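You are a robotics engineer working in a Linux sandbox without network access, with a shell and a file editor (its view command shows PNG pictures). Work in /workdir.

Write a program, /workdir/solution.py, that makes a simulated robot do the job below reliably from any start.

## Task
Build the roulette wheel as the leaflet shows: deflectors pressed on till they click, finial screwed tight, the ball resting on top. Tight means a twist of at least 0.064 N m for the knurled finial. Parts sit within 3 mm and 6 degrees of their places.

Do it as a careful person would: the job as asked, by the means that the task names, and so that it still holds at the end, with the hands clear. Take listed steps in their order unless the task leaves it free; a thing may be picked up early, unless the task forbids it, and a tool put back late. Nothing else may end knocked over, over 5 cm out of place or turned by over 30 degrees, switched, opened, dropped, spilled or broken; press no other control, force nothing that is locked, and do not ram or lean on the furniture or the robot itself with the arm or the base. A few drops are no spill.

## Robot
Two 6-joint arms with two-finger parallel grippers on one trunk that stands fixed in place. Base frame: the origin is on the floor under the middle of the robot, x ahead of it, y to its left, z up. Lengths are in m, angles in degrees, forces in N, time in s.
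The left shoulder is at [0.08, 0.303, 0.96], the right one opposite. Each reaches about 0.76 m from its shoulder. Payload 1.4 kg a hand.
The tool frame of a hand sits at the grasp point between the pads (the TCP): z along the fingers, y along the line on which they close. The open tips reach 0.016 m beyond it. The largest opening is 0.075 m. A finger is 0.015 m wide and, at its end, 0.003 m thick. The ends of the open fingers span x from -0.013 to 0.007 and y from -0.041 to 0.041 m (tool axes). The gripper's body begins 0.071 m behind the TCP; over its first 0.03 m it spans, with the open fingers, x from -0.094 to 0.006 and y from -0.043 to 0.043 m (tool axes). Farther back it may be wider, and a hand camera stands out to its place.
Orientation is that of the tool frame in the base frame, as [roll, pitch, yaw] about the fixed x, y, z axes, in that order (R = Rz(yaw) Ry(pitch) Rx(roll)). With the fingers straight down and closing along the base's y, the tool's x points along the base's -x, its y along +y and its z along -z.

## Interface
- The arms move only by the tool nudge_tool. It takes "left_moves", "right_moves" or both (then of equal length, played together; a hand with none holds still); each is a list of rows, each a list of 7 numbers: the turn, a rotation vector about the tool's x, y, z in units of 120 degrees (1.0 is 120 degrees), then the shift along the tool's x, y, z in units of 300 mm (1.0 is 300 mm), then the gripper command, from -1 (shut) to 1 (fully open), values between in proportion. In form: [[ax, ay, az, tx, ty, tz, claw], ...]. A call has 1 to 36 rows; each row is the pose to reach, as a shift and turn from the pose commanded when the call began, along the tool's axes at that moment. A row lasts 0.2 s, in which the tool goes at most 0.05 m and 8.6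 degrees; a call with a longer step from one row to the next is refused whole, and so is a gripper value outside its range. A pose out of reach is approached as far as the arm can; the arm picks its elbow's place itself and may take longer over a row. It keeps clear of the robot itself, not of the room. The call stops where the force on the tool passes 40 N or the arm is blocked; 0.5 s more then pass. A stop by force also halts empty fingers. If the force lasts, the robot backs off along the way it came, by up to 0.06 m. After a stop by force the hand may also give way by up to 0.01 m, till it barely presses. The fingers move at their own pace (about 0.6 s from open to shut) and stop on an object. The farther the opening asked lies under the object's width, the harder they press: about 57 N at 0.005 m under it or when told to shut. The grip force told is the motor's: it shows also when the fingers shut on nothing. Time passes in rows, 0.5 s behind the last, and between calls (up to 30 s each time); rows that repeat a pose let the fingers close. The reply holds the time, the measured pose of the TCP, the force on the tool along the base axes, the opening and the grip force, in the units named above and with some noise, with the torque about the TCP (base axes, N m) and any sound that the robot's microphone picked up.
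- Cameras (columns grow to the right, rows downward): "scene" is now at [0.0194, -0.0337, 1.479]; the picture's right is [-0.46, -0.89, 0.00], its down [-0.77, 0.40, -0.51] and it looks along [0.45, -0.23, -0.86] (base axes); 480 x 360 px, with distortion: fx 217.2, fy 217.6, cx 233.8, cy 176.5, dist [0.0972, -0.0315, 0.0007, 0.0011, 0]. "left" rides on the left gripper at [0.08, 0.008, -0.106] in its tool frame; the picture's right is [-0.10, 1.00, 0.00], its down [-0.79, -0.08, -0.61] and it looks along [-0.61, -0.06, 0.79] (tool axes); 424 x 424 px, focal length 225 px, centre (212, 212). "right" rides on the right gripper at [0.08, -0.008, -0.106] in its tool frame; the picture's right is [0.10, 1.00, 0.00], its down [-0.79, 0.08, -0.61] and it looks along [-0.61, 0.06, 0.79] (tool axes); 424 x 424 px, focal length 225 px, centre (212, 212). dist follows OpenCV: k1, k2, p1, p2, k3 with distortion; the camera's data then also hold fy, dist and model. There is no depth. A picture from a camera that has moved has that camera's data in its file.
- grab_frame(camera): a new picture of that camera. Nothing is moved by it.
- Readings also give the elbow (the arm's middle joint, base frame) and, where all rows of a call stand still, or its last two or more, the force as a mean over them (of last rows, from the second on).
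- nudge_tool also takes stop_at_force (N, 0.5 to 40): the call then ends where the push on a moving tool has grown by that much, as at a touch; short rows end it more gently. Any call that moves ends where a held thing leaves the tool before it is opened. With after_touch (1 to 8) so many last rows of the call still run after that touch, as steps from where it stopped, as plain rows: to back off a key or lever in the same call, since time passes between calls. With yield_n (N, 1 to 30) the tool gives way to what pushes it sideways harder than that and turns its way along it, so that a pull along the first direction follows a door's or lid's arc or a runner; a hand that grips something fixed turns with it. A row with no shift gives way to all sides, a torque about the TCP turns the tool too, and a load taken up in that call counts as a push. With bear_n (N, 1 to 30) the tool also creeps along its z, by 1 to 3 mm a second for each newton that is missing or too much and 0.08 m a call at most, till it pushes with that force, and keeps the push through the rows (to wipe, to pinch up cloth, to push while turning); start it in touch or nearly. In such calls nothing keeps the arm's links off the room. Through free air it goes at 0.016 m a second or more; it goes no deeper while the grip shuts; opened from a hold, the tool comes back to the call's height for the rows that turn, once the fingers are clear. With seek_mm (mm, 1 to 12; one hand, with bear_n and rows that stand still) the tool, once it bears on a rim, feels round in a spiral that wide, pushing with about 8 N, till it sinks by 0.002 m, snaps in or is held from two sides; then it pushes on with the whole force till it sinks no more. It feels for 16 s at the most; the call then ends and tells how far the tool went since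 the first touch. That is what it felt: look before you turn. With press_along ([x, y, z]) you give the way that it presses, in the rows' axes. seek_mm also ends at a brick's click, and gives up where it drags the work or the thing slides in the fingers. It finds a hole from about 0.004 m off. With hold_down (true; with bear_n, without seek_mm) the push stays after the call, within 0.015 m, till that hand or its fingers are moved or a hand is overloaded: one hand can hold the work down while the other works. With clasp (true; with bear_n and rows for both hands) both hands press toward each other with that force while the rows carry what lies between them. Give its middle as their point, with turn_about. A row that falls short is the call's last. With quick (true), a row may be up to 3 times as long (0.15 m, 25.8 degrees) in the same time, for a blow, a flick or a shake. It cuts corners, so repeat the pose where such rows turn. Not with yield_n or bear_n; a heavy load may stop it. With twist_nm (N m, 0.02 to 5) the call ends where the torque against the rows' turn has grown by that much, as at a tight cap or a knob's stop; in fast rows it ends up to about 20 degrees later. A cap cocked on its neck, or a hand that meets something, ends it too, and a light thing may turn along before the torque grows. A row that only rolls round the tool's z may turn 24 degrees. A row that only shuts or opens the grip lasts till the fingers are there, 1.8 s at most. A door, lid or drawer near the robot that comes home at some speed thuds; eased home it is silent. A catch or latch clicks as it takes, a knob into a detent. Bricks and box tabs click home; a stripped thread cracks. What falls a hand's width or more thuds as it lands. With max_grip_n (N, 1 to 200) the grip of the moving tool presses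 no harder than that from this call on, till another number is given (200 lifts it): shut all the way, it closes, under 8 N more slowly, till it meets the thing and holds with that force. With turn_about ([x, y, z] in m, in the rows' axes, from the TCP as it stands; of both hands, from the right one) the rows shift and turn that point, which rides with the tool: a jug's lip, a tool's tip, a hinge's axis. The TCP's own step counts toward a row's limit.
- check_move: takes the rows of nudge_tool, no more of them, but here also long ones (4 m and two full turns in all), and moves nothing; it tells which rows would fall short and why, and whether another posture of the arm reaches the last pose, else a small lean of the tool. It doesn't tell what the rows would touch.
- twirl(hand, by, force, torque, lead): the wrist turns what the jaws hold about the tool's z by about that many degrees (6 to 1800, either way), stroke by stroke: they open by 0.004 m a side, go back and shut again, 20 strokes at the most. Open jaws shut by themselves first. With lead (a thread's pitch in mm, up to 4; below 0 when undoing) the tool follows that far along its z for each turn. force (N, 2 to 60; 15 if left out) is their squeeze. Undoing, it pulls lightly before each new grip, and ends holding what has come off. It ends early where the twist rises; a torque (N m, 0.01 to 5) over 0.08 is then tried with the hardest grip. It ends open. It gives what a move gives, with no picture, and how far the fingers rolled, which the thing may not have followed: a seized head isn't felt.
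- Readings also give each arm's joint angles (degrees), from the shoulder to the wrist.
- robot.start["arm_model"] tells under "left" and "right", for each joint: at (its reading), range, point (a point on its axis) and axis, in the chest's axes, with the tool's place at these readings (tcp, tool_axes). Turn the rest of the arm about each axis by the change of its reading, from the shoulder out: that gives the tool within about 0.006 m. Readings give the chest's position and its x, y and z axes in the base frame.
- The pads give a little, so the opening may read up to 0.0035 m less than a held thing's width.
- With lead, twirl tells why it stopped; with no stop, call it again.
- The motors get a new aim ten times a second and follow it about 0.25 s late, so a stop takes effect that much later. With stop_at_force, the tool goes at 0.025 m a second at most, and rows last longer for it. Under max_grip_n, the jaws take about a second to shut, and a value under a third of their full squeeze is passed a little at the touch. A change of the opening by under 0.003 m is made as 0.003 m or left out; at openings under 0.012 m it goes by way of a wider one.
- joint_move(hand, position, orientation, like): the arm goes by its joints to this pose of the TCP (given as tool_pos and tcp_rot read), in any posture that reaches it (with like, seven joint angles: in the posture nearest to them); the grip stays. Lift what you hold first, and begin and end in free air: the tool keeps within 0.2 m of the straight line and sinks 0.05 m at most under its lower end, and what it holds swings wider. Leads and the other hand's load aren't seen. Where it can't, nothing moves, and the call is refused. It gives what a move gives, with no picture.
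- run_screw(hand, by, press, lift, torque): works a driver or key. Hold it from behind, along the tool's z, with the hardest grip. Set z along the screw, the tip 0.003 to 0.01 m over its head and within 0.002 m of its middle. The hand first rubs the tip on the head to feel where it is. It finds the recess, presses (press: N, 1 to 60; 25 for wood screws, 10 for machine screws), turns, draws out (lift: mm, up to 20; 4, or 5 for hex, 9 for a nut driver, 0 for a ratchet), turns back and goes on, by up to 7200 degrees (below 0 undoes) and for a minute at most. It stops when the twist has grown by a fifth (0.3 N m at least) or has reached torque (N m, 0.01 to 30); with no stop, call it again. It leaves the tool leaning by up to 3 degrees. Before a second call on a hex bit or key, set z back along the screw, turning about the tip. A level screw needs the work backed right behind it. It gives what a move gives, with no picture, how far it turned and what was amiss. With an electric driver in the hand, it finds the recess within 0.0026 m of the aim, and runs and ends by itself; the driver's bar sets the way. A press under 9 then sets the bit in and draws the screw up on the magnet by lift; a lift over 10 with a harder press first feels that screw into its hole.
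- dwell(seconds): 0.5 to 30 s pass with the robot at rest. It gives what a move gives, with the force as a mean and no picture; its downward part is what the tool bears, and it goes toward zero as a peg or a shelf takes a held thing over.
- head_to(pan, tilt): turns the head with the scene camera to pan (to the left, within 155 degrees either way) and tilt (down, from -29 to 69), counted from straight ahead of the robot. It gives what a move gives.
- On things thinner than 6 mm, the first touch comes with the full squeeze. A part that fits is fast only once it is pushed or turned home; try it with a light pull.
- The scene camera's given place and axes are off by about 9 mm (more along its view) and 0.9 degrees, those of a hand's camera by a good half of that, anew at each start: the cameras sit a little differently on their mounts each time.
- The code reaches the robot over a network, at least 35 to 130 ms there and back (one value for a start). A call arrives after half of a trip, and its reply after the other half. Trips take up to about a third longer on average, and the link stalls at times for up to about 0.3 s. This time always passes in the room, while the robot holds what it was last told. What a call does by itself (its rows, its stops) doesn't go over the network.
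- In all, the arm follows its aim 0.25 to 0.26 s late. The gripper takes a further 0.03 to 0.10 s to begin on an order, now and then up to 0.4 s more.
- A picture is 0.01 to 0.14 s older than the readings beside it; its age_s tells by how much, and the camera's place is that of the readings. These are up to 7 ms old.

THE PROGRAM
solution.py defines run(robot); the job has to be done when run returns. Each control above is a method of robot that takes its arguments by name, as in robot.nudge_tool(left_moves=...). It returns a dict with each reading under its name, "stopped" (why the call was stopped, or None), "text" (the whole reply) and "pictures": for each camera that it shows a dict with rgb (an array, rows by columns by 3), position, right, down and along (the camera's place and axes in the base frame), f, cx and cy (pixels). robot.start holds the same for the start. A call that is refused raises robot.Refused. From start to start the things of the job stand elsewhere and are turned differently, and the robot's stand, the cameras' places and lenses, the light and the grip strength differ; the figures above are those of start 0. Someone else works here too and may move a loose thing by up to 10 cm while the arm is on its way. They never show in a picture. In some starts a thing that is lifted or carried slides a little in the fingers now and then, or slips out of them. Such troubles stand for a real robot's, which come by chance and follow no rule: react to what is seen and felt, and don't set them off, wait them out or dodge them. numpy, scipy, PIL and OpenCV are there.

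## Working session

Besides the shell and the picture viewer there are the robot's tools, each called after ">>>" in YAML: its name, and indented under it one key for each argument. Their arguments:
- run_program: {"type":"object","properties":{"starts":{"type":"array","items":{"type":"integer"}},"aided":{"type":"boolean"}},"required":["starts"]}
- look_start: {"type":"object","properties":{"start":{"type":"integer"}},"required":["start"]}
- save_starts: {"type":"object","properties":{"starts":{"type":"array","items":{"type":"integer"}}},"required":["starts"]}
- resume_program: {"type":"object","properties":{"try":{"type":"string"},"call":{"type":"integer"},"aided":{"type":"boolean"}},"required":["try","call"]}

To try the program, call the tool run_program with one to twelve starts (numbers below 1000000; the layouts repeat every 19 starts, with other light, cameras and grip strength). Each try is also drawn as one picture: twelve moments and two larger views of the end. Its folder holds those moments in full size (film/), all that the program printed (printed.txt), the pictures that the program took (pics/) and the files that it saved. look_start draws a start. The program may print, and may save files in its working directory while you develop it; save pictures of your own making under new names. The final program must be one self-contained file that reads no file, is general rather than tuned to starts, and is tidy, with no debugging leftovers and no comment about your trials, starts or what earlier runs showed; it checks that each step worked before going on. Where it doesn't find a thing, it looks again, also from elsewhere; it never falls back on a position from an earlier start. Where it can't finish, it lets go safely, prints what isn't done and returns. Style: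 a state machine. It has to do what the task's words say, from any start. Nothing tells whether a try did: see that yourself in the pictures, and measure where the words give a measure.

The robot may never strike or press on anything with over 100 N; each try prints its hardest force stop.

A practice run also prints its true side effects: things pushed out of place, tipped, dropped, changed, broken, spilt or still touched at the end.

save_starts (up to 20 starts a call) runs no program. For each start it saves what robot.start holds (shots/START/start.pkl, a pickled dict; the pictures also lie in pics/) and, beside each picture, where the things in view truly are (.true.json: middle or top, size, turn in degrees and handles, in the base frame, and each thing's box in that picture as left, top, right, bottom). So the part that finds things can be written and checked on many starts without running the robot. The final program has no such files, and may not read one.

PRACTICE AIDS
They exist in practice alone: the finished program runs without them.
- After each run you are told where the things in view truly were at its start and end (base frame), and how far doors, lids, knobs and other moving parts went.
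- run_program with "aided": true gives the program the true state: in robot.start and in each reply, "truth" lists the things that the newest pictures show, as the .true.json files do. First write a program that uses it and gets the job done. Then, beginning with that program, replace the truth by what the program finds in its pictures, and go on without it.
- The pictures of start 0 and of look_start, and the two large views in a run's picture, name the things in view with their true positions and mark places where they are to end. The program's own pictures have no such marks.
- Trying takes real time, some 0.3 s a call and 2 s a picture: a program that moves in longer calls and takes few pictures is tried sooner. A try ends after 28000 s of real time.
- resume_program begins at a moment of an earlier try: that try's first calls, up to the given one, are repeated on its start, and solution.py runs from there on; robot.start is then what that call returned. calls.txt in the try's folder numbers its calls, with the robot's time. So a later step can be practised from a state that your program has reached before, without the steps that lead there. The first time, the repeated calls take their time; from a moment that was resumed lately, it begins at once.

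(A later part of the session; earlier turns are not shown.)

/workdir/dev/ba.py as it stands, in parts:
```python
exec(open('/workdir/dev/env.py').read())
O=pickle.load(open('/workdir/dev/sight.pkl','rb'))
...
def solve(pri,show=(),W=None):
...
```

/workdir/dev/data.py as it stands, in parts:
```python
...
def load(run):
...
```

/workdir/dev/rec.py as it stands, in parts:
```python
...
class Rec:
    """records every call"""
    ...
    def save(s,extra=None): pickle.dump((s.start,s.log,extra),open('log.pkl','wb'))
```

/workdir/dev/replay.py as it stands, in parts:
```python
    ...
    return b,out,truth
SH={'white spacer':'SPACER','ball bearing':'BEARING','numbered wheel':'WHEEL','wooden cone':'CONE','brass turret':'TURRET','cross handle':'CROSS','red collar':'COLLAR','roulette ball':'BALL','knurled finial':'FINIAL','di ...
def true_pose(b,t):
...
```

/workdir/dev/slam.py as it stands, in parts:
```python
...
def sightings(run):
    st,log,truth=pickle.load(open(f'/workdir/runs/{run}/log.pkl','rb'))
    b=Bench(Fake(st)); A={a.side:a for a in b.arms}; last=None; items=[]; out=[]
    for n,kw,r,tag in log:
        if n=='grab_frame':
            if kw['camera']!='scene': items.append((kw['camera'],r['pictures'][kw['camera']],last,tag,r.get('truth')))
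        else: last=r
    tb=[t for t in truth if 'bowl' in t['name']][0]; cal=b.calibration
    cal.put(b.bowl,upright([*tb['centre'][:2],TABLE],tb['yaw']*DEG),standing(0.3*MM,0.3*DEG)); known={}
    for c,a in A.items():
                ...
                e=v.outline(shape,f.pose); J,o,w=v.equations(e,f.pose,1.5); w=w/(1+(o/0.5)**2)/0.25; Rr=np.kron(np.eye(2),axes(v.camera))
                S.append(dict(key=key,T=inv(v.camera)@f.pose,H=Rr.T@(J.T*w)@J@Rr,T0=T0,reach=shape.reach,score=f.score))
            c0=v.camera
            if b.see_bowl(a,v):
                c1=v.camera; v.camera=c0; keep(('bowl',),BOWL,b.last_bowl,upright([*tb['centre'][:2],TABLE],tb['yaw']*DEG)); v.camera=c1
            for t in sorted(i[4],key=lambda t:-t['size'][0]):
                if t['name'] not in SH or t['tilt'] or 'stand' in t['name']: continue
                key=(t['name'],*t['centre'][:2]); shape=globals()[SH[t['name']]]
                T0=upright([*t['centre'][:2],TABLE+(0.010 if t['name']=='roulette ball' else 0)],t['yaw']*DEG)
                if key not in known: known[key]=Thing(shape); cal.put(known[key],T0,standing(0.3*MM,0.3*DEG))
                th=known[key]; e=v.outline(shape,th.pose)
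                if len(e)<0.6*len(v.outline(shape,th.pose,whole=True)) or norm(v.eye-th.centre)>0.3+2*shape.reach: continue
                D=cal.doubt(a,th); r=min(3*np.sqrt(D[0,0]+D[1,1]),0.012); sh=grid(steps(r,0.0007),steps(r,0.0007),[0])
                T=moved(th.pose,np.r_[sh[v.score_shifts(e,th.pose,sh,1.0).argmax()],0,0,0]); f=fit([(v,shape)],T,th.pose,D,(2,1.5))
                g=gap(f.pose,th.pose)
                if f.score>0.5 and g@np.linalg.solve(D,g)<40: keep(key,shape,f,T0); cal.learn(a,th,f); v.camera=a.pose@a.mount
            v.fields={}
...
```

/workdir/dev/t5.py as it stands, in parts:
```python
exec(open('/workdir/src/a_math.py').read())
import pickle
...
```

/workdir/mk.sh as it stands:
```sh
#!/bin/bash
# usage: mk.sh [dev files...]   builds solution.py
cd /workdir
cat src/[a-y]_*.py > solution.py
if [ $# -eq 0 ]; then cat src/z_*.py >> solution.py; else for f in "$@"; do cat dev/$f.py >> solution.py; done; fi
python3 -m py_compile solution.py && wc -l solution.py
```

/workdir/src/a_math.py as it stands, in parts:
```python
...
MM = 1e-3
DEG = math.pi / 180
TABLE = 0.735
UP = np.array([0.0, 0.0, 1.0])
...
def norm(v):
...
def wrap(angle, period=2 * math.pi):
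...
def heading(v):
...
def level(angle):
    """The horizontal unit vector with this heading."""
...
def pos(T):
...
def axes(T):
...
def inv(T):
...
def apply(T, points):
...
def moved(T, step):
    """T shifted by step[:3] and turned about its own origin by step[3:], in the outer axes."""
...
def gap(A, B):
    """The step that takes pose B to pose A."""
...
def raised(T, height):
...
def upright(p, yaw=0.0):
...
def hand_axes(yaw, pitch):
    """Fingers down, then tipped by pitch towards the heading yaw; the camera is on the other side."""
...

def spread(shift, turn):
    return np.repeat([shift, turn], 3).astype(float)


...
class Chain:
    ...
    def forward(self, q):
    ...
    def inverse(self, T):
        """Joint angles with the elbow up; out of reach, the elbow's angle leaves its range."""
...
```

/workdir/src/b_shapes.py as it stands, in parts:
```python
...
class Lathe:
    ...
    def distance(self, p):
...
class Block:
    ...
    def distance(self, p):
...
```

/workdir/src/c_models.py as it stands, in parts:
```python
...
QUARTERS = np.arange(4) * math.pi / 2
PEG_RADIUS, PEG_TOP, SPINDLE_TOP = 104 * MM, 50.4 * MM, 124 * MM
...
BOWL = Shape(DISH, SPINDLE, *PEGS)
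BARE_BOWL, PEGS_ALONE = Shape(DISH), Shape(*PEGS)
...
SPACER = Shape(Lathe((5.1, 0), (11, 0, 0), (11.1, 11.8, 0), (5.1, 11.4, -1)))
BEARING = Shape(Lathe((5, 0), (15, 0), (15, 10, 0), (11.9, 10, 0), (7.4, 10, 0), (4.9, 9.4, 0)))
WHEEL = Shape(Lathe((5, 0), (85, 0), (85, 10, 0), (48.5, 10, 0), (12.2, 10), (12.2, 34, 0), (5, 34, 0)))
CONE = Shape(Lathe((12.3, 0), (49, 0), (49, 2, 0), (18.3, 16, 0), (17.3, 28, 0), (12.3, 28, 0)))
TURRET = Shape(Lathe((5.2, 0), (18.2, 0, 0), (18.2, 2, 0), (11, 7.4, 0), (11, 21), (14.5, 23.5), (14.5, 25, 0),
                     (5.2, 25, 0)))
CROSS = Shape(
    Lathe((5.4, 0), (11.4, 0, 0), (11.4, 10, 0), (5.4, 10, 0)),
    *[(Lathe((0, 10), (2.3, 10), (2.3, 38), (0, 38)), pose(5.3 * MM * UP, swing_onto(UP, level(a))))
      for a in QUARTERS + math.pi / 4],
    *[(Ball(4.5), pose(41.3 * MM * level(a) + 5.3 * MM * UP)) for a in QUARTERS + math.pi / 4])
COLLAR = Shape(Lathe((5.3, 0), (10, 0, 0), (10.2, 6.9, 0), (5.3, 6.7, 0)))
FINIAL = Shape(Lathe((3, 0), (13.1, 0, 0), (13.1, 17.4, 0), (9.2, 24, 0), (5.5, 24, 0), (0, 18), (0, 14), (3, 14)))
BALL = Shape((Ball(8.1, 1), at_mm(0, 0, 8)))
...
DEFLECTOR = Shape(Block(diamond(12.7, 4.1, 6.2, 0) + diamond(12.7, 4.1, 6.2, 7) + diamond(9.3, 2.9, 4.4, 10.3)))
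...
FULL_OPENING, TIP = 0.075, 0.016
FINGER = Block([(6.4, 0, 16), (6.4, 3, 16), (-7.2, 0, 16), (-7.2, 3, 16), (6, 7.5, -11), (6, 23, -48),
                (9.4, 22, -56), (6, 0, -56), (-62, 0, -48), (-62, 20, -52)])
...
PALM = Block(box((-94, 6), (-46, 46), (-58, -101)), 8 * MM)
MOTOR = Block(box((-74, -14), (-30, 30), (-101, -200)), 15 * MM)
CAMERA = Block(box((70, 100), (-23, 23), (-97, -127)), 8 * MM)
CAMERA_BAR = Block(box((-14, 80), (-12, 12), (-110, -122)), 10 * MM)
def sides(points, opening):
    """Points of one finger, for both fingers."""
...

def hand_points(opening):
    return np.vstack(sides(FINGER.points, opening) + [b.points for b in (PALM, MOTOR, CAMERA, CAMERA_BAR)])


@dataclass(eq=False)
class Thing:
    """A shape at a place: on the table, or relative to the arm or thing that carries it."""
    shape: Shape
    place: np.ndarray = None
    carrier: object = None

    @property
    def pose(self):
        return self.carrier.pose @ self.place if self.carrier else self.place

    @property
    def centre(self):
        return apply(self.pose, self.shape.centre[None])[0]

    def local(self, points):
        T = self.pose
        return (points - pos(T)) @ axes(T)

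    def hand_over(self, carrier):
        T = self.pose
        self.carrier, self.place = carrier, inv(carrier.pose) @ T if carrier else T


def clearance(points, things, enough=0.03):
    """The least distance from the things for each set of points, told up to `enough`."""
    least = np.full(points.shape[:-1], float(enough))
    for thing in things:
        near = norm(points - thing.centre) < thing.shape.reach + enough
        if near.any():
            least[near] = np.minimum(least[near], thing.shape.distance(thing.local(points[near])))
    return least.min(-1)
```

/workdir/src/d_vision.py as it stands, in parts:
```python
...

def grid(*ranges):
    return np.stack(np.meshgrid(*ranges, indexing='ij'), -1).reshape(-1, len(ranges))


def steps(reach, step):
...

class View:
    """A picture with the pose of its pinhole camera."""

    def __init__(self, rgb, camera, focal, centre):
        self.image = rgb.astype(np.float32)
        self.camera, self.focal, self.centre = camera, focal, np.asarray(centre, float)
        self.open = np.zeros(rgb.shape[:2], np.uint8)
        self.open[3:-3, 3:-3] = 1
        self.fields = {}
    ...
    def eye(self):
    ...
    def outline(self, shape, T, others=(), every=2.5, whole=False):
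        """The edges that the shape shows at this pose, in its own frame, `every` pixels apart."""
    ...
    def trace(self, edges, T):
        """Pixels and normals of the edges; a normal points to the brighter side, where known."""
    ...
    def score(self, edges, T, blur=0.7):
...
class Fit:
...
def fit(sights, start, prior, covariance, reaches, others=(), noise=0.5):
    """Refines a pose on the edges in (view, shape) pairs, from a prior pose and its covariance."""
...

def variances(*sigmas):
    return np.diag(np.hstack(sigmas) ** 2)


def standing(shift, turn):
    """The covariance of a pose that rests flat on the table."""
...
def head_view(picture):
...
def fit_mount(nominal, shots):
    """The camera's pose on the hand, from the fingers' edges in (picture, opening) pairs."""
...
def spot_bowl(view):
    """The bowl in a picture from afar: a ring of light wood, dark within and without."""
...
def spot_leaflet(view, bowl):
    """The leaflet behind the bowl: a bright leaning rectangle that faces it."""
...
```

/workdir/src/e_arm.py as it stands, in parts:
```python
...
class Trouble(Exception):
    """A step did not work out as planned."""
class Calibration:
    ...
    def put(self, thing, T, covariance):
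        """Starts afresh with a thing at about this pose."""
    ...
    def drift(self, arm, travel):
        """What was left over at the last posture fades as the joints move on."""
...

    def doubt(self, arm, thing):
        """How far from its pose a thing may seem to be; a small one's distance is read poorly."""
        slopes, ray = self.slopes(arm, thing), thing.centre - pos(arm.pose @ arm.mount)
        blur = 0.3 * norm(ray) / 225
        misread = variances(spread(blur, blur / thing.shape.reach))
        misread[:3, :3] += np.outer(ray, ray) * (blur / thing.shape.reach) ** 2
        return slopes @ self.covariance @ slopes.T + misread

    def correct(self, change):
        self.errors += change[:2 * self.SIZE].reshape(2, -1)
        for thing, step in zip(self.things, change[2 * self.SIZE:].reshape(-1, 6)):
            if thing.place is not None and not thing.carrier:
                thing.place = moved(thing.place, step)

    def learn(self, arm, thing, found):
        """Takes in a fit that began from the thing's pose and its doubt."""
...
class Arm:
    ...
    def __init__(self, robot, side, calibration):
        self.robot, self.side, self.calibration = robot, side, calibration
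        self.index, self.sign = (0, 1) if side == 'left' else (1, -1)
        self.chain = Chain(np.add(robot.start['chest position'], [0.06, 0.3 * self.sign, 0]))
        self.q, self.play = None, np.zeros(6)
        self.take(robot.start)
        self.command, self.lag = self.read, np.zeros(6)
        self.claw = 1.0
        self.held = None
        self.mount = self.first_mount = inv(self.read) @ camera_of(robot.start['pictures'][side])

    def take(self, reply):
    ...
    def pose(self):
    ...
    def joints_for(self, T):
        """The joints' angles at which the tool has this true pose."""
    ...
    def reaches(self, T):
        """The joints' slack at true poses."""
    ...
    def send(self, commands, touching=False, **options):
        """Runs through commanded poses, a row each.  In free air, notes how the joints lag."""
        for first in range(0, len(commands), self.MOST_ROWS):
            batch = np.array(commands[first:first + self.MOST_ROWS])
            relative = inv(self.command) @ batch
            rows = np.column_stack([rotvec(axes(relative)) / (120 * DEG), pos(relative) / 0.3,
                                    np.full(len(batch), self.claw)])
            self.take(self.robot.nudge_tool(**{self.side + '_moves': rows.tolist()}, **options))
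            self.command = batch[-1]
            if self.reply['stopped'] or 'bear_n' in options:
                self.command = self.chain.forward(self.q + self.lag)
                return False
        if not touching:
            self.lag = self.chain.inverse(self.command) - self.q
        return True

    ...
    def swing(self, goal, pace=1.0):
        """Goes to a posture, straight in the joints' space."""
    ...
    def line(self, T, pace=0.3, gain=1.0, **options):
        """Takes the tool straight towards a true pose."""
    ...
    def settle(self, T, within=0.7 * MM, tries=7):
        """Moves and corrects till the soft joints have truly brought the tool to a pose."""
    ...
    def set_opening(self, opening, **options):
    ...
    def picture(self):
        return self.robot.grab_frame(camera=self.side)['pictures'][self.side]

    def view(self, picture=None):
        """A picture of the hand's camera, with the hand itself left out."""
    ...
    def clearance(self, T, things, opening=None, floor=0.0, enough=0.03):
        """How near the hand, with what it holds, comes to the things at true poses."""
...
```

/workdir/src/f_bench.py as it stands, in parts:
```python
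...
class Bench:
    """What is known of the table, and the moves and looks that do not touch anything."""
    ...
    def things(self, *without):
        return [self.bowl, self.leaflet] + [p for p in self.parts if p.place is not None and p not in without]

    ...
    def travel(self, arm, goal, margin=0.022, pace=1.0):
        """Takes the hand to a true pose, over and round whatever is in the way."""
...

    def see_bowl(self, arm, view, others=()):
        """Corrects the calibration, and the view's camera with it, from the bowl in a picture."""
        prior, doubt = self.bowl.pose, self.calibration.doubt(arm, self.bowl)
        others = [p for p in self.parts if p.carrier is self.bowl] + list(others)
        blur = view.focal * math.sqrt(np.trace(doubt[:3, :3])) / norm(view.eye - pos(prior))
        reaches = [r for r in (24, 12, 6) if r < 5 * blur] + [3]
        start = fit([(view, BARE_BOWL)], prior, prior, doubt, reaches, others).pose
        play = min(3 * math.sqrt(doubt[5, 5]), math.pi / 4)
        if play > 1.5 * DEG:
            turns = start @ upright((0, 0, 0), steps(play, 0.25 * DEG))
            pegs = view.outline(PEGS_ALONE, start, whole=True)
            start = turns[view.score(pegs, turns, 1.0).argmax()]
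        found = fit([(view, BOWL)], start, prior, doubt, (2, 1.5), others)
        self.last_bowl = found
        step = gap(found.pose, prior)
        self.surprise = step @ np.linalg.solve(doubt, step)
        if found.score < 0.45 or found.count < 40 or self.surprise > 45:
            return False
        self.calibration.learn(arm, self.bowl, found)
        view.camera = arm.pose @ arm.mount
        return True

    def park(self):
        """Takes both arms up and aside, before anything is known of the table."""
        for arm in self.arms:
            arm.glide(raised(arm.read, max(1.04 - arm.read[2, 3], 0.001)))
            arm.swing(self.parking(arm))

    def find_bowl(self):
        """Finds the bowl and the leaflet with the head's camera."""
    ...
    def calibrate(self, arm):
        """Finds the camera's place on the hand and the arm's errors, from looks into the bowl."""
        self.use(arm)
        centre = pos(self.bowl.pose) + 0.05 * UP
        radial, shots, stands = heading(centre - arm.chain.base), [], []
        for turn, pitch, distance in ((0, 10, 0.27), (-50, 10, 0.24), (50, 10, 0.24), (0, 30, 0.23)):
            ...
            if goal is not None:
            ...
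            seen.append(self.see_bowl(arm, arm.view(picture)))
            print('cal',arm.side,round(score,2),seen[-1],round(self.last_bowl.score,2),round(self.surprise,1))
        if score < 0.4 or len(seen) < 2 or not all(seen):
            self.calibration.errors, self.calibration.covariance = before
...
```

```bash
cd /workdir; python3 - <<'E'
s=open('src/d_vision.py').read()
s=s.replace('''def variances(*sigmas):''','''def search(view, shape, prior, covariance, others=(), count=1200):
    """The pose that fits best within the prior's spread: draws, keeps the best and draws round them."""
    size = view.focal * shape.reach / norm(view.eye - pos(prior))
    edges = view.outline(shape, prior, others, every=np.clip(size / 15, 2, 9))
    if len(edges) < 8:
        return Fit(prior, covariance, 0.0, 0)
    draws = np.random.default_rng(0).multivariate_normal(np.zeros(6), covariance, count, method='eigh')
    blur = float(np.clip(view.focal * math.sqrt(np.trace(covariance[:2, :2])) / norm(view.eye - pos(prior)) / 5, 1, 3))
    kept = np.zeros((1, 6))
    for scale in (1.6, 0.5, 0.2, 0.08):
        tried = np.resize(kept, draws.shape) + scale * draws
        scores = view.score(edges, moved(prior, tried), round(max(1, blur * min(2 * scale, 1))))
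        kept = tried[np.argsort(-scores)[:count // 40]]
    return fit([(view, shape)], moved(prior, kept[0]), prior, covariance, (2.5, 1.5, 1.5), others)


def variances(*sigmas):''')
open('src/d_vision.py','w').write(s)
E
cat > dev/t10.py <<'E'
exec(open('/workdir/dev/env.py').read())
class Fake:
    def __init__(s,st): s.start=st
for run in sorted(glob.glob('/workdir/runs/013_*')):
    st,log,_=pickle.load(open(run+'/log.pkl','rb'))
    b=Bench(Fake(st)); A={a.side:a for a in b.arms}; items={'left':[],'right':[]}; cal=b.calibration
    for n,kw,r,tag in log:
        if n=='grab_frame':
            c=kw['camera']
            if c=='scene':
                v=head_view(r['pictures'][c]); p,_=spot_bowl(v); T,_=spot_leaflet(v,p); cal.put(b.bowl,upright([*p[:2],TABLE],heading(T[:,0])),standing(0.015,12*DEG))
            else: items[c].append((r['pictures'][c],A[c].opening,A[c].q,A[c].play))
        elif n=='nudge_tool':
            for a in b.arms: a.take(r)
    out=''
    for c,a in A.items():
        a.mount,sc=fit_mount(a.mount,[i[:2] for i in items[c]]); out+=f' | {c[0]} {sc:.2f}:'
        for pic,_,a.q,a.play in items[c]:
            cal.drift(a,9); v=a.view(pic); t=time.time(); D=cal.doubt(a,b.bowl); f=search(v,BOWL,b.bowl.pose,D); g=gap(f.pose,b.bowl.pose); chi=g@np.linalg.solve(D,g)
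            out+=f' {f.score:.2f}/{chi:.0f}'
            if f.score>0.8: cal.learn(a,b.bowl,f)
    tb=[t for t in st['truth'] if 'bowl' in t['name']][0]
    print(run[-7:],out,(pos(b.bowl.pose)-tb['centre'])[:2]*1e3,round(heading(b.bowl.pose[:,0])/DEG-tb['yaw'],1),round(time.time()-t,2))
E
python3 dev/t10.py
```

```text
start10  | r 1.06: 1.29/1 1.30/1 1.12/0 1.24/1 | l 1.32: 1.19/2 1.00/6 1.01/2 1.08/1 [0.21 4.25] 1.7 0.22
start11  | r 1.08: 1.34/1 1.30/1 1.24/0 1.29/1 | l 1.00: 1.25/2 1.17/2 1.19/2 1.18/2 [-0.97 -2.66] -0.3 0.22
start13  | r 1.15: 1.24/3 1.28/1 1.19/2 1.15/1 | l 1.09: 1.23/4 1.19/2 1.26/1 1.27/1 [-0.45  1.33] 15.5 0.19
start14  | r 1.16: 1.33/5 0.18/16 0.15/17 0.16/5 | l 1.13: 0.51/44 0.31/19 0.39/23 0.48/33 [-13.62  -4.36] -0.3 0.23
start15  | r 1.17: 1.32/16 1.33/2 1.30/1 1.26/8 | l 1.14: 1.21/7 1.07/7 1.13/5 1.11/2 [-21.57  -2.05] 1.5 0.21
start16  | r 1.19: 1.21/5 1.31/3 1.12/3 1.14/1 | l 1.20: 1.28/6 1.14/3 1.16/4 1.17/2 [-10.85  -6.65] -8.4 0.21
start17  | r 1.17: 1.29/1 1.44/2 1.22/1 1.28/3 | l 1.21: 1.20/2 1.11/1 1.17/1 1.19/1 [-5.88 -5.47] -1.0 0.21
start18  | r 1.14: 1.18/4 1.19/0 1.17/2 1.10/1 | l 0.94: 1.19/3 1.10/7 1.16/11 1.15/1 [-10.13  -2.67] 14.9 0.21
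_start4  | r 1.13: 1.36/4 1.37/1 1.25/2 1.32/2 | l 1.10: 1.27/2 1.16/1 1.17/2 1.20/0 [2.01 0.23] 0.6 0.21
_start6  | r 1.14: 1.31/4 1.32/2 1.24/3 1.24/3 | l 0.67: 1.30/4 1.30/3 1.35/5 1.27/1 [-2.81 -4.23] -0.8 0.22
_start7  | r 1.01: 1.17/3 1.21/1 1.13/5 1.09/1 | l 0.97: 1.22/3 1.13/19 1.19/5 1.18/2 [ 1.15 -3.54] -27.6 0.2
_start9  | r 1.15: 1.40/1 1.39/3 1.26/0 1.32/1 | l 1.02: 1.20/3 1.13/2 1.17/1 1.15/1 [-1.63  2.01] 0.2 0.23
```

```bash
cd /workdir; python3 - <<'E'
s=open('src/c_models.py').read()
s=s.replace('''def hand_points(opening):
    return np.vstack(sides(FINGER.points, opening) + [b.points for b in (PALM, MOTOR, CAMERA, CAMERA_BAR)])
''','''def hand_points(opening):
    return np.vstack(sides(FINGER.points, opening) + [b.points for b in (PALM, MOTOR, CAMERA, CAMERA_BAR)]
                     + [grid(np.arange(-80, 0, 14), np.arange(-35, 36, 14), [-68]) * MM])
''')
s+='''

@dataclass(eq=False)
class Kind:
    """A kind of part, with the ways to hold it; lengths are given in mm."""
    name: str
    shape: Shape
    width: float
    low: float
    seat: float
    period: float = 10 * DEG
    yaws: tuple = tuple(np.arange(36) * 10 * DEG)

    def __post_init__(self):
        self.width, self.low, self.seat = self.width * MM, self.low * MM, self.seat * MM
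        self.height = self.shape.points[:, 2].max()
        self.yaw, self.pitch = grid(self.yaws, np.arange(-10, 56, 5) * DEG).T
        R, edge = hand_axes(self.yaw, self.pitch), 3 * MM * np.clip(self.pitch / (20 * DEG), -1, 1)
        rise = self.low + (6.8 * MM - abs(edge)) * abs(np.sin(self.pitch))
        self.grasps = pose(np.outer(rise, UP) - edge[:, None] * R[..., 0] - TIP * R[..., 2], R)
        self.family = np.unique(np.round([wrap(self.yaw + DEG, self.period), self.pitch], 3), axis=1,
                                return_inverse=True)[1]


KINDS = {kind.name: kind for kind in (
    Kind('deflector', DEFLECTOR, 12.4, 2.0, 51, math.pi, np.array([0, 180, 36, 144, -36, -144]) * DEG),
    Kind('spacer', SPACER, 22, 2.5, 12),
    Kind('bearing', BEARING, 30, 2.5, 24),
    Kind('wheel', WHEEL, 24.4, 16, 34),
    Kind('cone', CONE, 35, 18, 44),
    Kind('turret', TURRET, 29, 14, 72),
    Kind('cross', CROSS, 22.8, 2.5, 97, math.pi / 2, QUARTERS),
    Kind('collar', COLLAR, 20, 2.0, 107),
    Kind('finial', FINIAL, 26.2, 5, 114),
    Kind('ball', BALL, 16, 4.5, 136))}


class Part(Thing):
    def __init__(self, kind):
        super().__init__(kind.shape)
        self.kind = kind
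'''
open('src/c_models.py','w').write(s)

s=open('src/d_vision.py').read()
a=s.index('def grid('); b=s.index('class View')
g=s[a:b]; s=s[:a]+s[b:]
s=s.replace('''def variances(*sigmas):''','''def misreading(eye, thing):
    """The covariance of what a picture gets wrong about a thing, above all a small one's distance."""
    ray = thing.centre - eye
    blur = 0.3 * norm(ray) / 225
    covariance = variances(spread(blur, blur / thing.shape.reach))
    covariance[:3, :3] += np.outer(ray, ray) * (blur / thing.shape.reach) ** 2
    return covariance


def variances(*sigmas):''')
open('src/d_vision.py','w').write(s)
s=open('src/a_math.py').read()
s=s.replace('def spread(shift, turn):',g+'def spread(shift, turn):')
open('src/a_math.py','w').write(s)

s=open('src/e_arm.py').read()
a=s.index('    def doubt('); b=s.index('    def correct(')
s=s[:a]+'''    def doubt(self, arm, thing):
        """How far from its pose a thing may seem to be, in a picture from this arm."""
        slopes = self.slopes(arm, thing)
        return slopes @ self.covariance @ slopes.T + misreading(pos(arm.pose @ arm.mount), thing)

'''+s[b:]
open('src/e_arm.py','w').write(s)

s=open('src/f_bench.py').read()
a=s.index('    def see_bowl('); b=s.index('    def park(')
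s=s[:a]+'''    def accept(self, arm, view, thing, found, least):
        """Takes a fit into the calibration, if it is good and no great surprise."""
        step = gap(found.pose, thing.pose)
        surprise = step @ np.linalg.solve(self.calibration.doubt(arm, thing), step)
        trace('see', getattr(getattr(thing, 'kind', 0), 'name', 'bowl'), found.score, found.count, surprise, step / spread(MM, DEG))
        if found.score < least or found.count < 15 or surprise > 45:
            return False
        self.calibration.learn(arm, thing, found)
        view.camera = arm.pose @ arm.mount
        return True

    def see_bowl(self, arm, view):
        prior, doubt = self.bowl.pose, self.calibration.doubt(arm, self.bowl)
        others = [part for part in self.parts if part.carrier]
        start = search(view, BARE_BOWL, prior, doubt, others).pose
        play = min(3 * math.sqrt(doubt[5, 5]), math.pi / 4)
        if play > 1.5 * DEG:
            turns = start @ upright((0, 0, 0), steps(play, 0.25 * DEG))
            start = turns[view.score(view.outline(PEGS_ALONE, start, whole=True), turns, 1).argmax()]
        return self.accept(arm, view, self.bowl, fit([(view, BOWL)], start, prior, doubt, (2, 1.5), others), 0.7)

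    def see_part(self, arm, view, part):
        found = search(view, part.shape, part.pose, self.calibration.doubt(arm, part), self.things(part))
        return self.accept(arm, view, part, found, 0.4)

    def see_held(self, arm, view):
        """Finds how the part lies between the fingers."""
        part, turn = arm.held, np.kron(np.eye(2), axes(arm.pose))
        prior = arm.pose @ part.gripped
        play = turn @ variances(np.array([1.5, 0.4, 0.8]) * MM, np.array([0.4, 2, 1.5]) * DEG) @ turn.T
        doubt = play + misreading(view.eye, part)
        found = search(view, part.shape, prior, doubt)
        part.place = inv(arm.pose) @ moved(prior, play @ np.linalg.solve(doubt, gap(found.pose, prior)))
        trace('held', found.score, found.count, gap(part.place, part.gripped) / spread(MM, DEG))
        return found.score

'''+s[b:]
s=s.replace("""            print('cal',arm.side,round(score,2),seen[-1],round(self.last_bowl.score,2),round(self.surprise,1))\n""","")
s=s.replace("return [self.bowl, self.leaflet] + [p for p in self.parts if p.place is not None and p not in without]",
"""\"\"\"All that stands on the table.\"\"\"
        return [thing for thing in [self.bowl, self.leaflet] + self.parts
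                if thing.place is not None and thing not in without and thing.carrier not in self.arms]""")
open('src/f_bench.py','w').write(s)
E
cat > src/a_trace.py <<'E'


def trace(*items):
    print(*[f'{x:.2f}' if isinstance(x, float) else x for x in items])
E
cat > src/h_handling.py <<'E'


# ------------------------------------------------------------------------------------- handling

class Handler(Bench):
    """Picks parts up and sets them down."""
    GAP = 7 * MM

    def grasp_costs(self, arm, part, T, lift, gap=GAP, without=()):
        """What each grasp costs for the part at a pose and up to `lift` above; infinite if it fails."""
        kind, hands = part.kind, T @ part.kind.grasps
        slack = np.minimum(arm.reaches(hands), arm.reaches(raised(hands, lift)))
        usable = slack > 5 * DEG
        room = np.zeros(len(hands))
        for height in (0, 0.02):
            points = apply(raised(hands[usable], height), hand_points(kind.width + 2 * gap))
            body = points[:, 2 * len(FINGER.points):]
            things = self.things(part, *without)
            room[usable] = np.minimum(clearance(points, things, 0.012), body[..., 2].min(-1) - TABLE - 6 * MM)
            usable[usable] = (room[usable] > 0) & (points[..., 2].min(-1) > TABLE)
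        cost = (abs(kind.pitch) + 2 * np.maximum(-kind.pitch, 0) + np.maximum(25 * DEG - slack, 0)
                + 0.1 * abs(arm.joints_for(hands)[:, 5]) + 100 * np.maximum(6 * MM - room, 0))
        return np.where(usable, cost, np.inf)

    def pick(self, arm, part, grasp):
        kind = part.kind
        self.travel(arm, raised(part.pose @ grasp, kind.height - kind.low + 0.03))
        arm.set_opening(kind.width + 2 * self.GAP + 4 * MM)
        for height in (kind.height - kind.low + 6 * MM, 3 * MM, 0):
            if not self.see_part(arm, arm.view(), part):
                raise Trouble(f'the {kind.name} is not where it was')
            arm.settle(raised(part.pose @ grasp, height), within=0.8 * MM + height / 5)
            trace('settled', gap(arm.pose, raised(part.pose @ grasp, height)) / spread(MM, DEG))
        self.see_part(arm, arm.view(), part)
        arm.set_opening(0)
        step = gap(inv(arm.pose) @ part.pose, inv(grasp))
        trace('gripped', arm.opening / MM, arm.reply[arm.side + '_gripper_force'], step / spread(MM, DEG))
        part.carrier, arm.held = arm, part
        part.place = part.gripped = moved(inv(grasp), step * [1, 0, 1, 0, 1, 0])
        arm.line(raised(arm.pose, 0.04))
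        self.see_held(arm, arm.view())

    def align(self, arm, goal, height):
        """Brings the held part to a height over a pose in the bowl's frame, by sight."""
        view = arm.view()
        self.see_held(arm, view)
        self.see_bowl(arm, view)
        T = raised(self.bowl.pose @ goal @ inv(arm.held.place), height)
        arm.settle(T, within=0.5 * MM + height / 20)
        trace('aligned', height / MM, gap(arm.pose, T) / spread(MM, DEG))

    def release(self, arm, gap=4 * MM):
        part = arm.held
        arm.set_opening(arm.opening + 2 * gap)
        part.hand_over(self.bowl)
        arm.held = None
E
cat > dev/aid.py <<'E'

NAMES={'white spacer':'spacer','ball bearing':'bearing','numbered wheel':'wheel','wooden cone':'cone','brass turret':'turret','cross handle':'cross','red collar':'collar','roulette ball':'ball','knurled finial':'finial','diamond deflector':'deflector'}
def truth_now(robot):
    return robot.log[-1][2].get('truth') or []
def show_truth(robot,b,arm,name):
    arm.picture(); T=truth_now(robot); bw=[t for t in T if 'bowl' in t['name']]
    for t in T:
        if name in t['name'] and (not bw or norm(np.subtract(t['centre'],bw[0]['centre'])[:2])<0.15):
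            if bw:
                B=upright([*bw[0]['centre'][:2],TABLE],bw[0]['yaw']*DEG); print('  TRUTH',t['name'],(np.array(t['centre'])-pos(B))@axes(B)*1e3,'yaw',t['yaw']-bw[0]['yaw'],'tilt',t['tilt'])
            else: print('  TRUTH abs',t['name'],t['centre'],t['yaw'],t['tilt'])
def setup(robot):
    b=Handler(robot); b.park(); b.find_bowl(); T=truth_now(robot); R,L=b.arms
    for arm in ([R] if pos(b.bowl.pose)[1]<-0.15 else [R,L]):
        try: b.calibrate(arm)
        except Trouble as e: print(e); b.find_bowl(); T=truth_now(robot); b.calibrate(arm)
    tb=[t for t in T if 'bowl' in t['name']][0]; W=b.bowl.pose@inv(upright([*tb['centre'][:2],TABLE],tb['yaw']*DEG))
    for t in T:
        if t['name'] in NAMES:
            p=Part(KINDS[NAMES[t['name']]]); b.parts.append(p)
            b.calibration.put(p,W@upright([*t['centre'][:2],TABLE+(0.010 if p.kind.name=='ball' else 0)],t['yaw']*DEG),standing(3*MM,2*DEG if p.kind.period>0.2 else 0.1*DEG))
    return b
def plan(b,arm,part,seat,lift,gap=4*MM,without=(),only=None):
    k=part.kind; c1=b.grasp_costs(arm,part,part.pose,0.05); c2=b.grasp_costs(arm,part,b.bowl.pose@seat,lift,gap,without)
    C=np.where(k.family[:,None]==k.family,c1[:,None]+2*c2,np.inf)
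    if only is not None: C[~only]=np.inf
    i,j=np.unravel_index(C.argmin(),C.shape)
    if not np.isfinite(C[i,j]): return None
    return C[i,j],k.grasps[i],seat@k.grasps[j]@inv(k.grasps[i]),k.yaw[i]/DEG,k.pitch[i]/DEG
def down(b,arm,goal,heights,**kw):
    for h in heights:
        T=raised(b.bowl.pose@goal@inv(arm.held.place),h*MM); arm.line(T,pace=0.25,touching=True,**kw)
        trace('down',h,gap(arm.pose,T)/spread(MM,DEG),arm.force,arm.reply['stopped'],heard(arm))
def heard(arm):
    return {k:v for k,v in arm.reply.items() if 'sound' in k or 'hear' in k} or ''
E
cat > dev/x4.py <<'E'

def run(robot):
    robot=Rec(robot)
    try:
        b=setup(robot); arm=b.arms[0]
        done=[]
        for peg in QUARTERS[:2]:
            seat=pose(PEG_RADIUS*level(peg)+KINDS['deflector'].seat*UP)
            P=[(plan(b,arm,p,seat,0.05,3*MM),p) for p in b.parts if p.kind.name=='deflector' and p not in done]
            (c,g,goal,y,pi),part=min([p for p in P if p[0]],key=lambda p:p[0][0]); done.append(part); trace('PLAN',c,y,pi)
            b.pick(arm,part,g)
            b.travel(arm,raised(b.bowl.pose@goal@inv(part.place),0.04))
            for h in (20,12,8): b.align(arm,goal,h*MM)
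            show_truth(robot,b,arm,'defl')
            down(b,arm,goal,[6,4,2,0,-3,-6,-10,-15,-20,-25,-30])
            print(arm.reply['text'])
            show_truth(robot,b,arm,'defl')
            down(b,arm,goal,[-10,0])
            b.release(arm,3*MM); arm.line(raised(arm.pose,0.04)); show_truth(robot,b,arm,'defl')
    except Exception: traceback.print_exc()
    print('cpu',time.process_time())
    robot.save()
E
./mk.sh rec aid x4
```

```text
1244 solution.py
```

>>> run_program:
  starts: [4]
  aided: true

```text
start 4: the program ran to its end; ended at 133 s after 119 calls; force stops 0; side effects: none; picture: runs/014_start4/film.png
truly, at the start (base frame, m): roulette bowl middle [0.363, -0.339, 0.797], turned -93.0 degrees; white spacer middle [0.286, -0.638, 0.741], turned -160.0 degrees; ball bearing middle [0.267, -0.579, 0.74], turned -45.0 degrees; numbered wheel middle [0.463, -0.694, 0.752], turned -60.0 degrees; wooden cone middle [0.464, -0.06, 0.749], turned -73.0 degrees; brass turret middle [0.315, -0.086, 0.747], turned -178.0 degrees; cross handle middle [0.594, -0.045, 0.74], turned 119.0 degrees; red collar middle [0.44, 0.036, 0.738], turned -97.0 degrees; roulette ball middle [0.295, -0.522, 0.753], turned -90.0 degrees; knurled finial middle [0.497, -0.157, 0.747], turned -26.0 degrees; diamond deflector middle [0.39, 0.034, 0.74], turned -121.0 degrees; diamond deflector middle [0.365, -0.117, 0.74], turned -111.0 degrees; diamond deflector middle [0.353, 0.169, 0.74], turned 51.0 degrees; diamond deflector middle [0.406, 0.092, 0.74], turned 135.0 degrees; ball stand middle [0.295, -0.522, 0.741], turned -90.0 degrees; brown chip carrier middle [0.506, 0.72, 0.87], turned -60.0 degrees
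truly, at the end (base frame, m): roulette bowl middle [0.363, -0.339, 0.797], turned -93.0 degrees; white spacer middle [0.286, -0.638, 0.741], turned -160.0 degrees; numbered wheel middle [0.463, -0.694, 0.752], turned -60.0 degrees; wooden cone middle [0.464, -0.06, 0.749], turned -73.0 degrees; brass turret middle [0.315, -0.086, 0.747], turned -178.0 degrees; cross handle middle [0.594, -0.045, 0.74], turned 119.0 degrees; red collar middle [0.44, 0.036, 0.738], turned -97.0 degrees; knurled finial middle [0.497, -0.157, 0.747], turned -26.0 degrees; diamond deflector middle [0.467, -0.343, 0.79], turned 88.0 degrees; diamond deflector middle [0.37, -0.44, 0.788], turned 107.0 degrees; diamond deflector middle [0.353, 0.169, 0.74], turned 51.0 degrees; diamond deflector middle [0.406, 0.092, 0.74], turned 135.0 degrees; roulette leaflet middle [0.698, -0.339, 0.868], turned -84.0 degrees
35 -0.46 -0.18 -0.05  0.03]
held 0.73 46 [-0.31 -0.33  0.14  0.01  1.98  0.8 ]
see bowl 1.41 96 5.08 [ 0.6  -0.57  0.59 -0.2   0.04 -0.2 ]
aligned 12.00 [ 0.13 -0.87 -0.03 -0.07 -0.15 -0.04]
held 0.74 50 [-0.82 -0.18  0.    0.02 -0.08 -0.51]
see bowl 1.34 97 4.75 [-0.64 -0.12 -0.74 -0.05  0.25 -0.07]
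aligned 8.00 [-0.08 -0.08 -0.73 -0.14 -0.   -0.05]
  TRUTH diamond deflector [ -0.5  105.12  62.  ] yaw 181.0 tilt 1
  TRUTH diamond deflector [100.44  13.27  53.  ] yaw 200.0 tilt 92
down 6 [-0.64 -0.37 -0.19  0.32  0.21 -0.13] [-3.4  1.7 -1. ] None 
down 4 [-0.28 -0.43  1.51  0.32  0.21 -0.13] [-0.9  1.2 -0.1] None 
down 2 [-0.18 -0.24  3.19  0.4   0.27 -0.13] [-1.2  0.5  0.5] None 
down 0 [-0.05 -0.27  5.09  0.4   0.27 -0.13] [-2.7  0.4  1.8] None 
down -3 [-0.09 -0.26  7.99  0.4   0.27 -0.13] [-0.2 -0.3  3.5] None 
down -6 [-0.09 -0.26 10.59  0.4   0.27 -0.13] [-0.1 -0.4  5.3] None 
down -10 [-0.22 -0.04 14.69  0.46  0.19 -0.12] [-1.6  0.5  5.5] None 
down -15 [-0.22 -0.04 19.39  0.46  0.19 -0.12] [-1.3 -0.5  7.4] None 
down -20 [-0.25 -0.03 24.29  0.46  0.19 -0.12] [-0.5 -0.9  9.9] None 
down -25 [ 0.1   0.65 24.16  0.75  0.29  0.  ] [-1.1 -1.2 11.5] None {'heard': 'snap'}
down -30 [ 0.05  0.44 28.75  0.89  0.27 -0.03] [-1.2 -0.5 12.1] None 
clock: 126.5
left_tool_pos: [0.1748, 0.4659, 1.0695]
left_tcp_rot: [179.9, 19.6, -125.2]
left_force: [1.1, -0.3, 0.6]
left_ft_torque: [-0.01, 0.02, 0.01]
left_gripper_width: 0.075
left_gripper_force: 0.1
left_joint angles: [-55.3, -19.5, 0.0, 99.5, 80.4, 89.9, -0.5]
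left_elbow: [0.0209, 0.2439, 1.209]
right_tool_pos: [0.4657, -0.3433, 0.8059]
right_tcp_rot: [-179.6, -2.8, 125.0]
right_force: [-1.2, -0.5, 12.1]
right_ft_torque: [-0.08, 0.03, -0.01]
right_gripper_width: 0.0138
right_gripper_force: 54.7
right_joint angles: [-11.0, 47.3, 0.0, 78.6, 56.4, 88.4, 43.9]
right_elbow: [0.27, -0.3409, 1.139]
right joints allow a turn about the tool's z of: [70.0, -170.0]
chest position: [-0.0003, -0.0, 0.9602]
chest axes: [[1.0, 0.0, 0.0002], [0.0, 1.0, -0.0001], [-0.0002, 0.0001, 1.0]]
head pan, tilt: [-28.9, 49.9]
  TRUTH diamond deflector [ -0.45 104.12  55.  ] yaw 181.0 tilt 0
  TRUTH diamond deflector [100.44  13.27  53.  ] yaw 200.0 tilt 92
down -10 [-0.23  0.68  9.93  0.97  0.33 -0.02] [-0.7  0.   3.8] None 
down 0 [-0.53  0.74  0.56  0.98  0.39 -0.02] [ 0.6  0.7 -2.1] None 
  TRUTH diamond deflector [ -1.45 104.07  55.  ] yaw 181.0 tilt 0
  TRUTH diamond deflector [100.5   12.28  53.  ] yaw 200.0 tilt 92
cpu 8.699199972
```

```bash
cd /workdir; head -62 runs/014_start4/printed.txt | cut -c1-120; grep -n "TRUTH" runs/014_start4/printed.txt | head -4; ls runs/014_start4/pics/*right.png | tr '\n' ' ' | sed 's/runs.014_start4.pics.//g'
```

```text
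see bowl 1.37 215 4.27 [ 4.28 24.88 -0.02 -0.01  1.57 -4.91]
see bowl 1.37 189 2.74 [-1.43  1.84  0.4   0.6   0.29  0.16]
see bowl 1.26 216 1.73 [ 1.99 -0.09  0.27  0.2  -0.14 -0.07]
see bowl 1.30 215 0.12 [ 0.47 -0.14  0.26 -0.05 -0.03  0.03]
PLAN 0.21 -144.00 0.00
see deflector 0.70 102 1.18 [ 4.6  -0.83  2.7   0.24  0.16  0.59]
settled [-1.94  1.56  0.39 -0.01 -0.17 -0.01]
see deflector 0.71 110 1.38 [ 0.1  -0.58 -0.39  0.3   0.06  0.21]
settled [-0.24  0.42 -0.17  0.06 -0.24  0.37]
see deflector 0.73 117 3.66 [ 0.2  -0.19 -0.41  0.05  0.63 -1.56]
settled [ 0.37 -0.3  -0.5   0.06 -0.06  0.01]
see deflector 0.61 122 0.81 [ 0.4  -0.41  0.9   0.53  0.16 -0.28]
gripped 13.80 54.40 [ 0.06  0.63  0.36  0.07 -0.09  0.13]
held 0.92 50 [-0.92 -0.06 -0.22  0.01 -2.02 -0.45]
held 0.82 50 [-0.84  0.12 -0.09  0.07 -0.46 -0.8 ]
see bowl 1.36 117 4.20 [ 0.2  -0.58  0.33  0.35 -0.32 -0.22]
aligned 20.00 [ 0.31  0.06 -0.9   0.37  0.18 -0.18]
held 0.88 49 [-0.77 -0.11 -0.13  0.08  0.09 -0.36]
see bowl 1.42 92 2.98 [ 0.64  0.15  0.05  0.23 -0.18  0.01]
aligned 12.00 [-0.04  1.   -0.18  0.08 -0.03  0.17]
held 0.83 46 [-0.47 -0.1   0.1   0.05  1.53 -0.32]
see bowl 1.51 79 1.76 [-0.25 -0.19  0.18  0.15 -0.02 -0.05]
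aligned 8.00 [-0.1   0.32 -0.05 -0.03  0.2   0.04]
  TRUTH diamond deflector [103.12   0.4   63.  ] yaw 182.0 tilt 2
down 6 [ 0.97  0.21  2.06 -0.04 -0.19  0.22] [ 2.2 -0.5 -0.3] None 
down 4 [ 2.77 -0.83  3.41 -0.24 -0.59  0.21] [0.6 0.2 0.3] None 
down 2 [ 2.81 -0.86  4.74 -0.28 -0.67  0.21] [ 0.5  0.  -0.4] None 
down 0 [ 2.97 -1.33  6.05 -0.34 -0.78  0.21] [1.  0.1 1.4] None 
down -3 [ 2.97 -1.43  8.85 -0.34 -0.78  0.21] [-0.5  1.1  3.6] None 
down -6 [ 2.97 -1.43 11.75 -0.34 -0.78  0.21] [0.5 0.9 4.8] None 
down -10 [ 3.1  -1.5  15.25 -0.34 -0.78  0.21] [-0.1  0.1  8.3] None 
down -15 [ 3.18 -1.55 20.15 -0.34 -0.78  0.23] [-1.   0.   8.9] None 
down -20 [ 3.35 -1.26 24.84 -0.2  -0.8   0.31] [-1.8  0.1 12.8] None 
down -25 [ 3.47 -1.22 29.54 -0.14 -0.88  0.31] [-1.8  0.3 15.6] None 
down -30 [ 3.57 -1.42 34.25 -0.08 -0.96  0.32] [-3.2 -0.1 18.8] None 
clock: 71.4
left_tool_pos: [0.1748, 0.4659, 1.0692]
left_tcp_rot: [179.9, 19.6, -125.3]
left_force: [0.2, -0.5, 0.3]
left_ft_torque: [0.0, 0.0, -0.03]
left_gripper_width: 0.075
left_gripper_force: 0.0
left_joint angles: [-55.3, -19.5, 0.0, 99.5, 80.4, 89.9, -0.5]
left_elbow: [0.0209, 0.2439, 1.209]
right_tool_pos: [0.3599, -0.4417, 0.8091]
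right_tcp_rot: [179.2, 0.2, 125.7]
right_force: [-3.2, -0.1, 18.8]
right_ft_torque: [-0.04, 0.08, 0.01]
right_gripper_width: 0.0138
right_gripper_force: 54.4
right_joint angles: [-28.8, 31.1, 0.0, 105.4, 43.0, 89.4, 25.4]
right_elbow: [0.197, -0.375, 1.186]
right joints allow a turn about the tool's z of: [90.0, -150.0]
chest position: [-0.0003, 0.0001, 0.9602]
chest axes: [[1.0, 0.0, 0.0003], [0.0, 1.0, -0.0003], [-0.0003, 0.0003, 1.0]]
head pan, tilt: [-28.9, 49.9]
  TRUTH diamond deflector [104.91   4.5   61.  ] yaw 183.0 tilt 0
down -10 [ 3.46 -1.37 15.05 -0.08 -0.97  0.32] [-0.2 -0.4  7.4] None 
down 0 [ 3.35 -1.09  5.53 -0.   -0.91  0.2 ] [ 1.8 -1.5  1.5] None 
  TRUTH diamond deflector [100.44  13.27  53.  ] yaw 200.0 tilt 92
PLAN 0.38 -144.00 0.00
see deflector 0.63 102 1.75 [ 2.74 -0.06  2.73  0.57  0.69  0.8 ]
24:  TRUTH diamond deflector [103.12   0.4   63.  ] yaw 182.0 tilt 2
57:  TRUTH diamond deflector [104.91   4.5   61.  ] yaw 183.0 tilt 0
60:  TRUTH diamond deflector [100.44  13.27  53.  ] yaw 200.0 tilt 92
80:  TRUTH diamond deflector [ -0.5  105.12  62.  ] yaw 181.0 tilt 1
000_right.png 009_right.png 012_right.png 014_right.png 017_right.png 023_right.png 025_right.png 028_right.png 036_right.png 039_right.png 045_right.png 047_right.png 053_right.png 059_right.png 072_right.png 078_right.png 083_right.png 085_right.png 089_right.png 098_right.png 102_right.png 107_right.png 111_right.png 116_right.png 120_right.png 134_right.png 140_right.png 
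```

```bash
cd /workdir; cat > dev/zoom.py <<'E'
import sys,cv2,numpy as np
run=sys.argv[1]; half=int(sys.argv[2]); L=[]
for n in sys.argv[3:]:
    import glob
    im=cv2.imread(glob.glob(f'/workdir/runs/{run}/pics/{int(n):03d}_*.png')[0])
    if half: im=im[180-half:180+half,218-half:218+half]
    im=cv2.resize(im[::-1,::-1],(400,400),interpolation=cv2.INTER_CUBIC); cv2.putText(im,n,(3,15),0,0.5,(0,255,0)); L.append(im)
L+=[L[0]*0]*(-len(L)%4 if len(L)>4 else 0)
cv2.imwrite('/workdir/pics/z.png',np.vstack([np.hstack(L[k:k+4]) for k in range(0,len(L),4)]))
E
python3 dev/zoom.py 014_start4 50 36 39 47 53 59 72 111 116 120 134 140 78
```

```text
(no output)
```

View /workdir/pics/z.png

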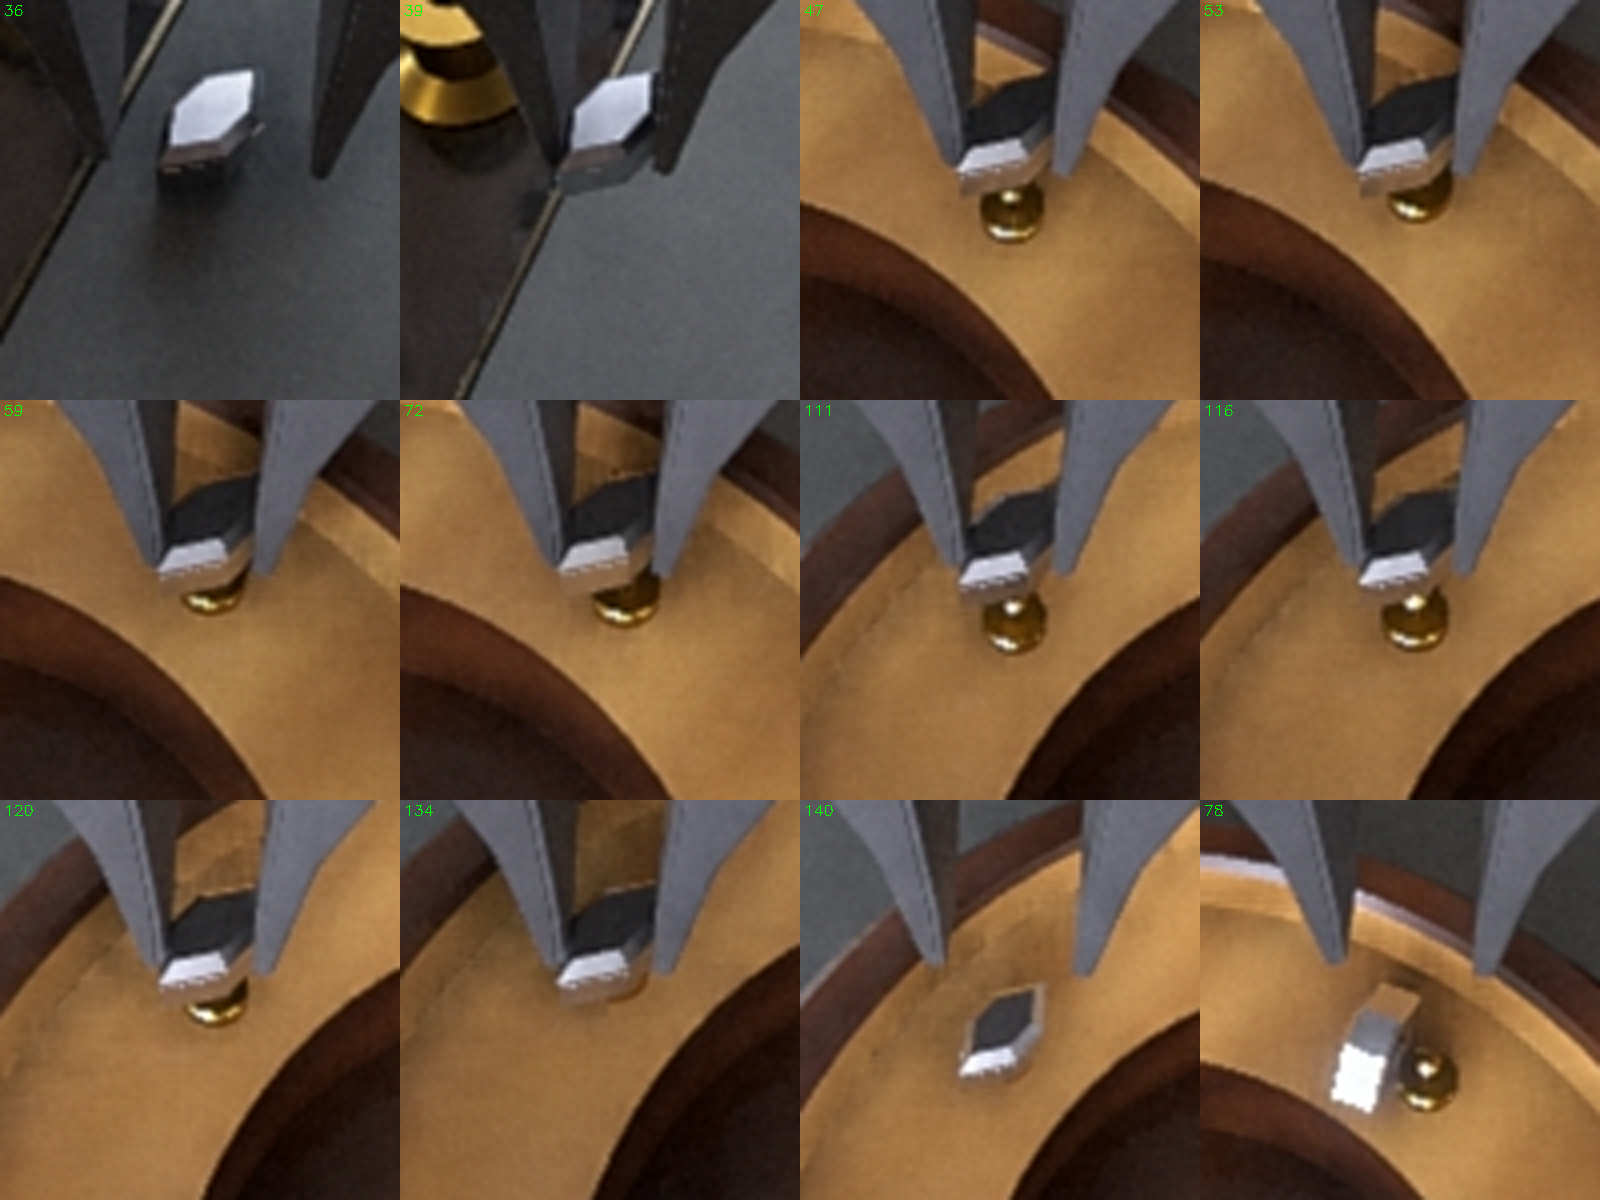

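```bash
cd /workdir; cat > dev/x5.py <<'E'

def run(robot):
    b=Bench(robot); out=[]; rng=np.random.default_rng(1)
    b.park(); arm=b.arms[0]
    for p,yaw,pitch in (((0.36,-0.42,0.92),-0.9,0),((0.52,-0.25,0.92),0.3,0.2)):
        arm.swing(arm.chain.inverse(pose(p,hand_axes(yaw,pitch)))); q0=arm.chain.inverse(arm.command); d=np.zeros(6); s=np.ones(6)
        for k in range(110):
            s=np.where(rng.random(6)<0.2,-s,s); s=np.where(abs(d)>3*DEG,-np.sign(d),s)
            d=d+s*rng.uniform(0,0.5,6)*DEG*(rng.random(6)<0.8)
            arm.send([arm.chain.forward(q0+d)]*(1+k%2)); out.append((q0+d,arm.q,np.array(arm.reply['right_joint angles'])*DEG,arm.force))
    pickle.dump(out,open('fr.pkl','wb'))
E
./mk.sh rec x5
```

```text
1198 solution.py
```

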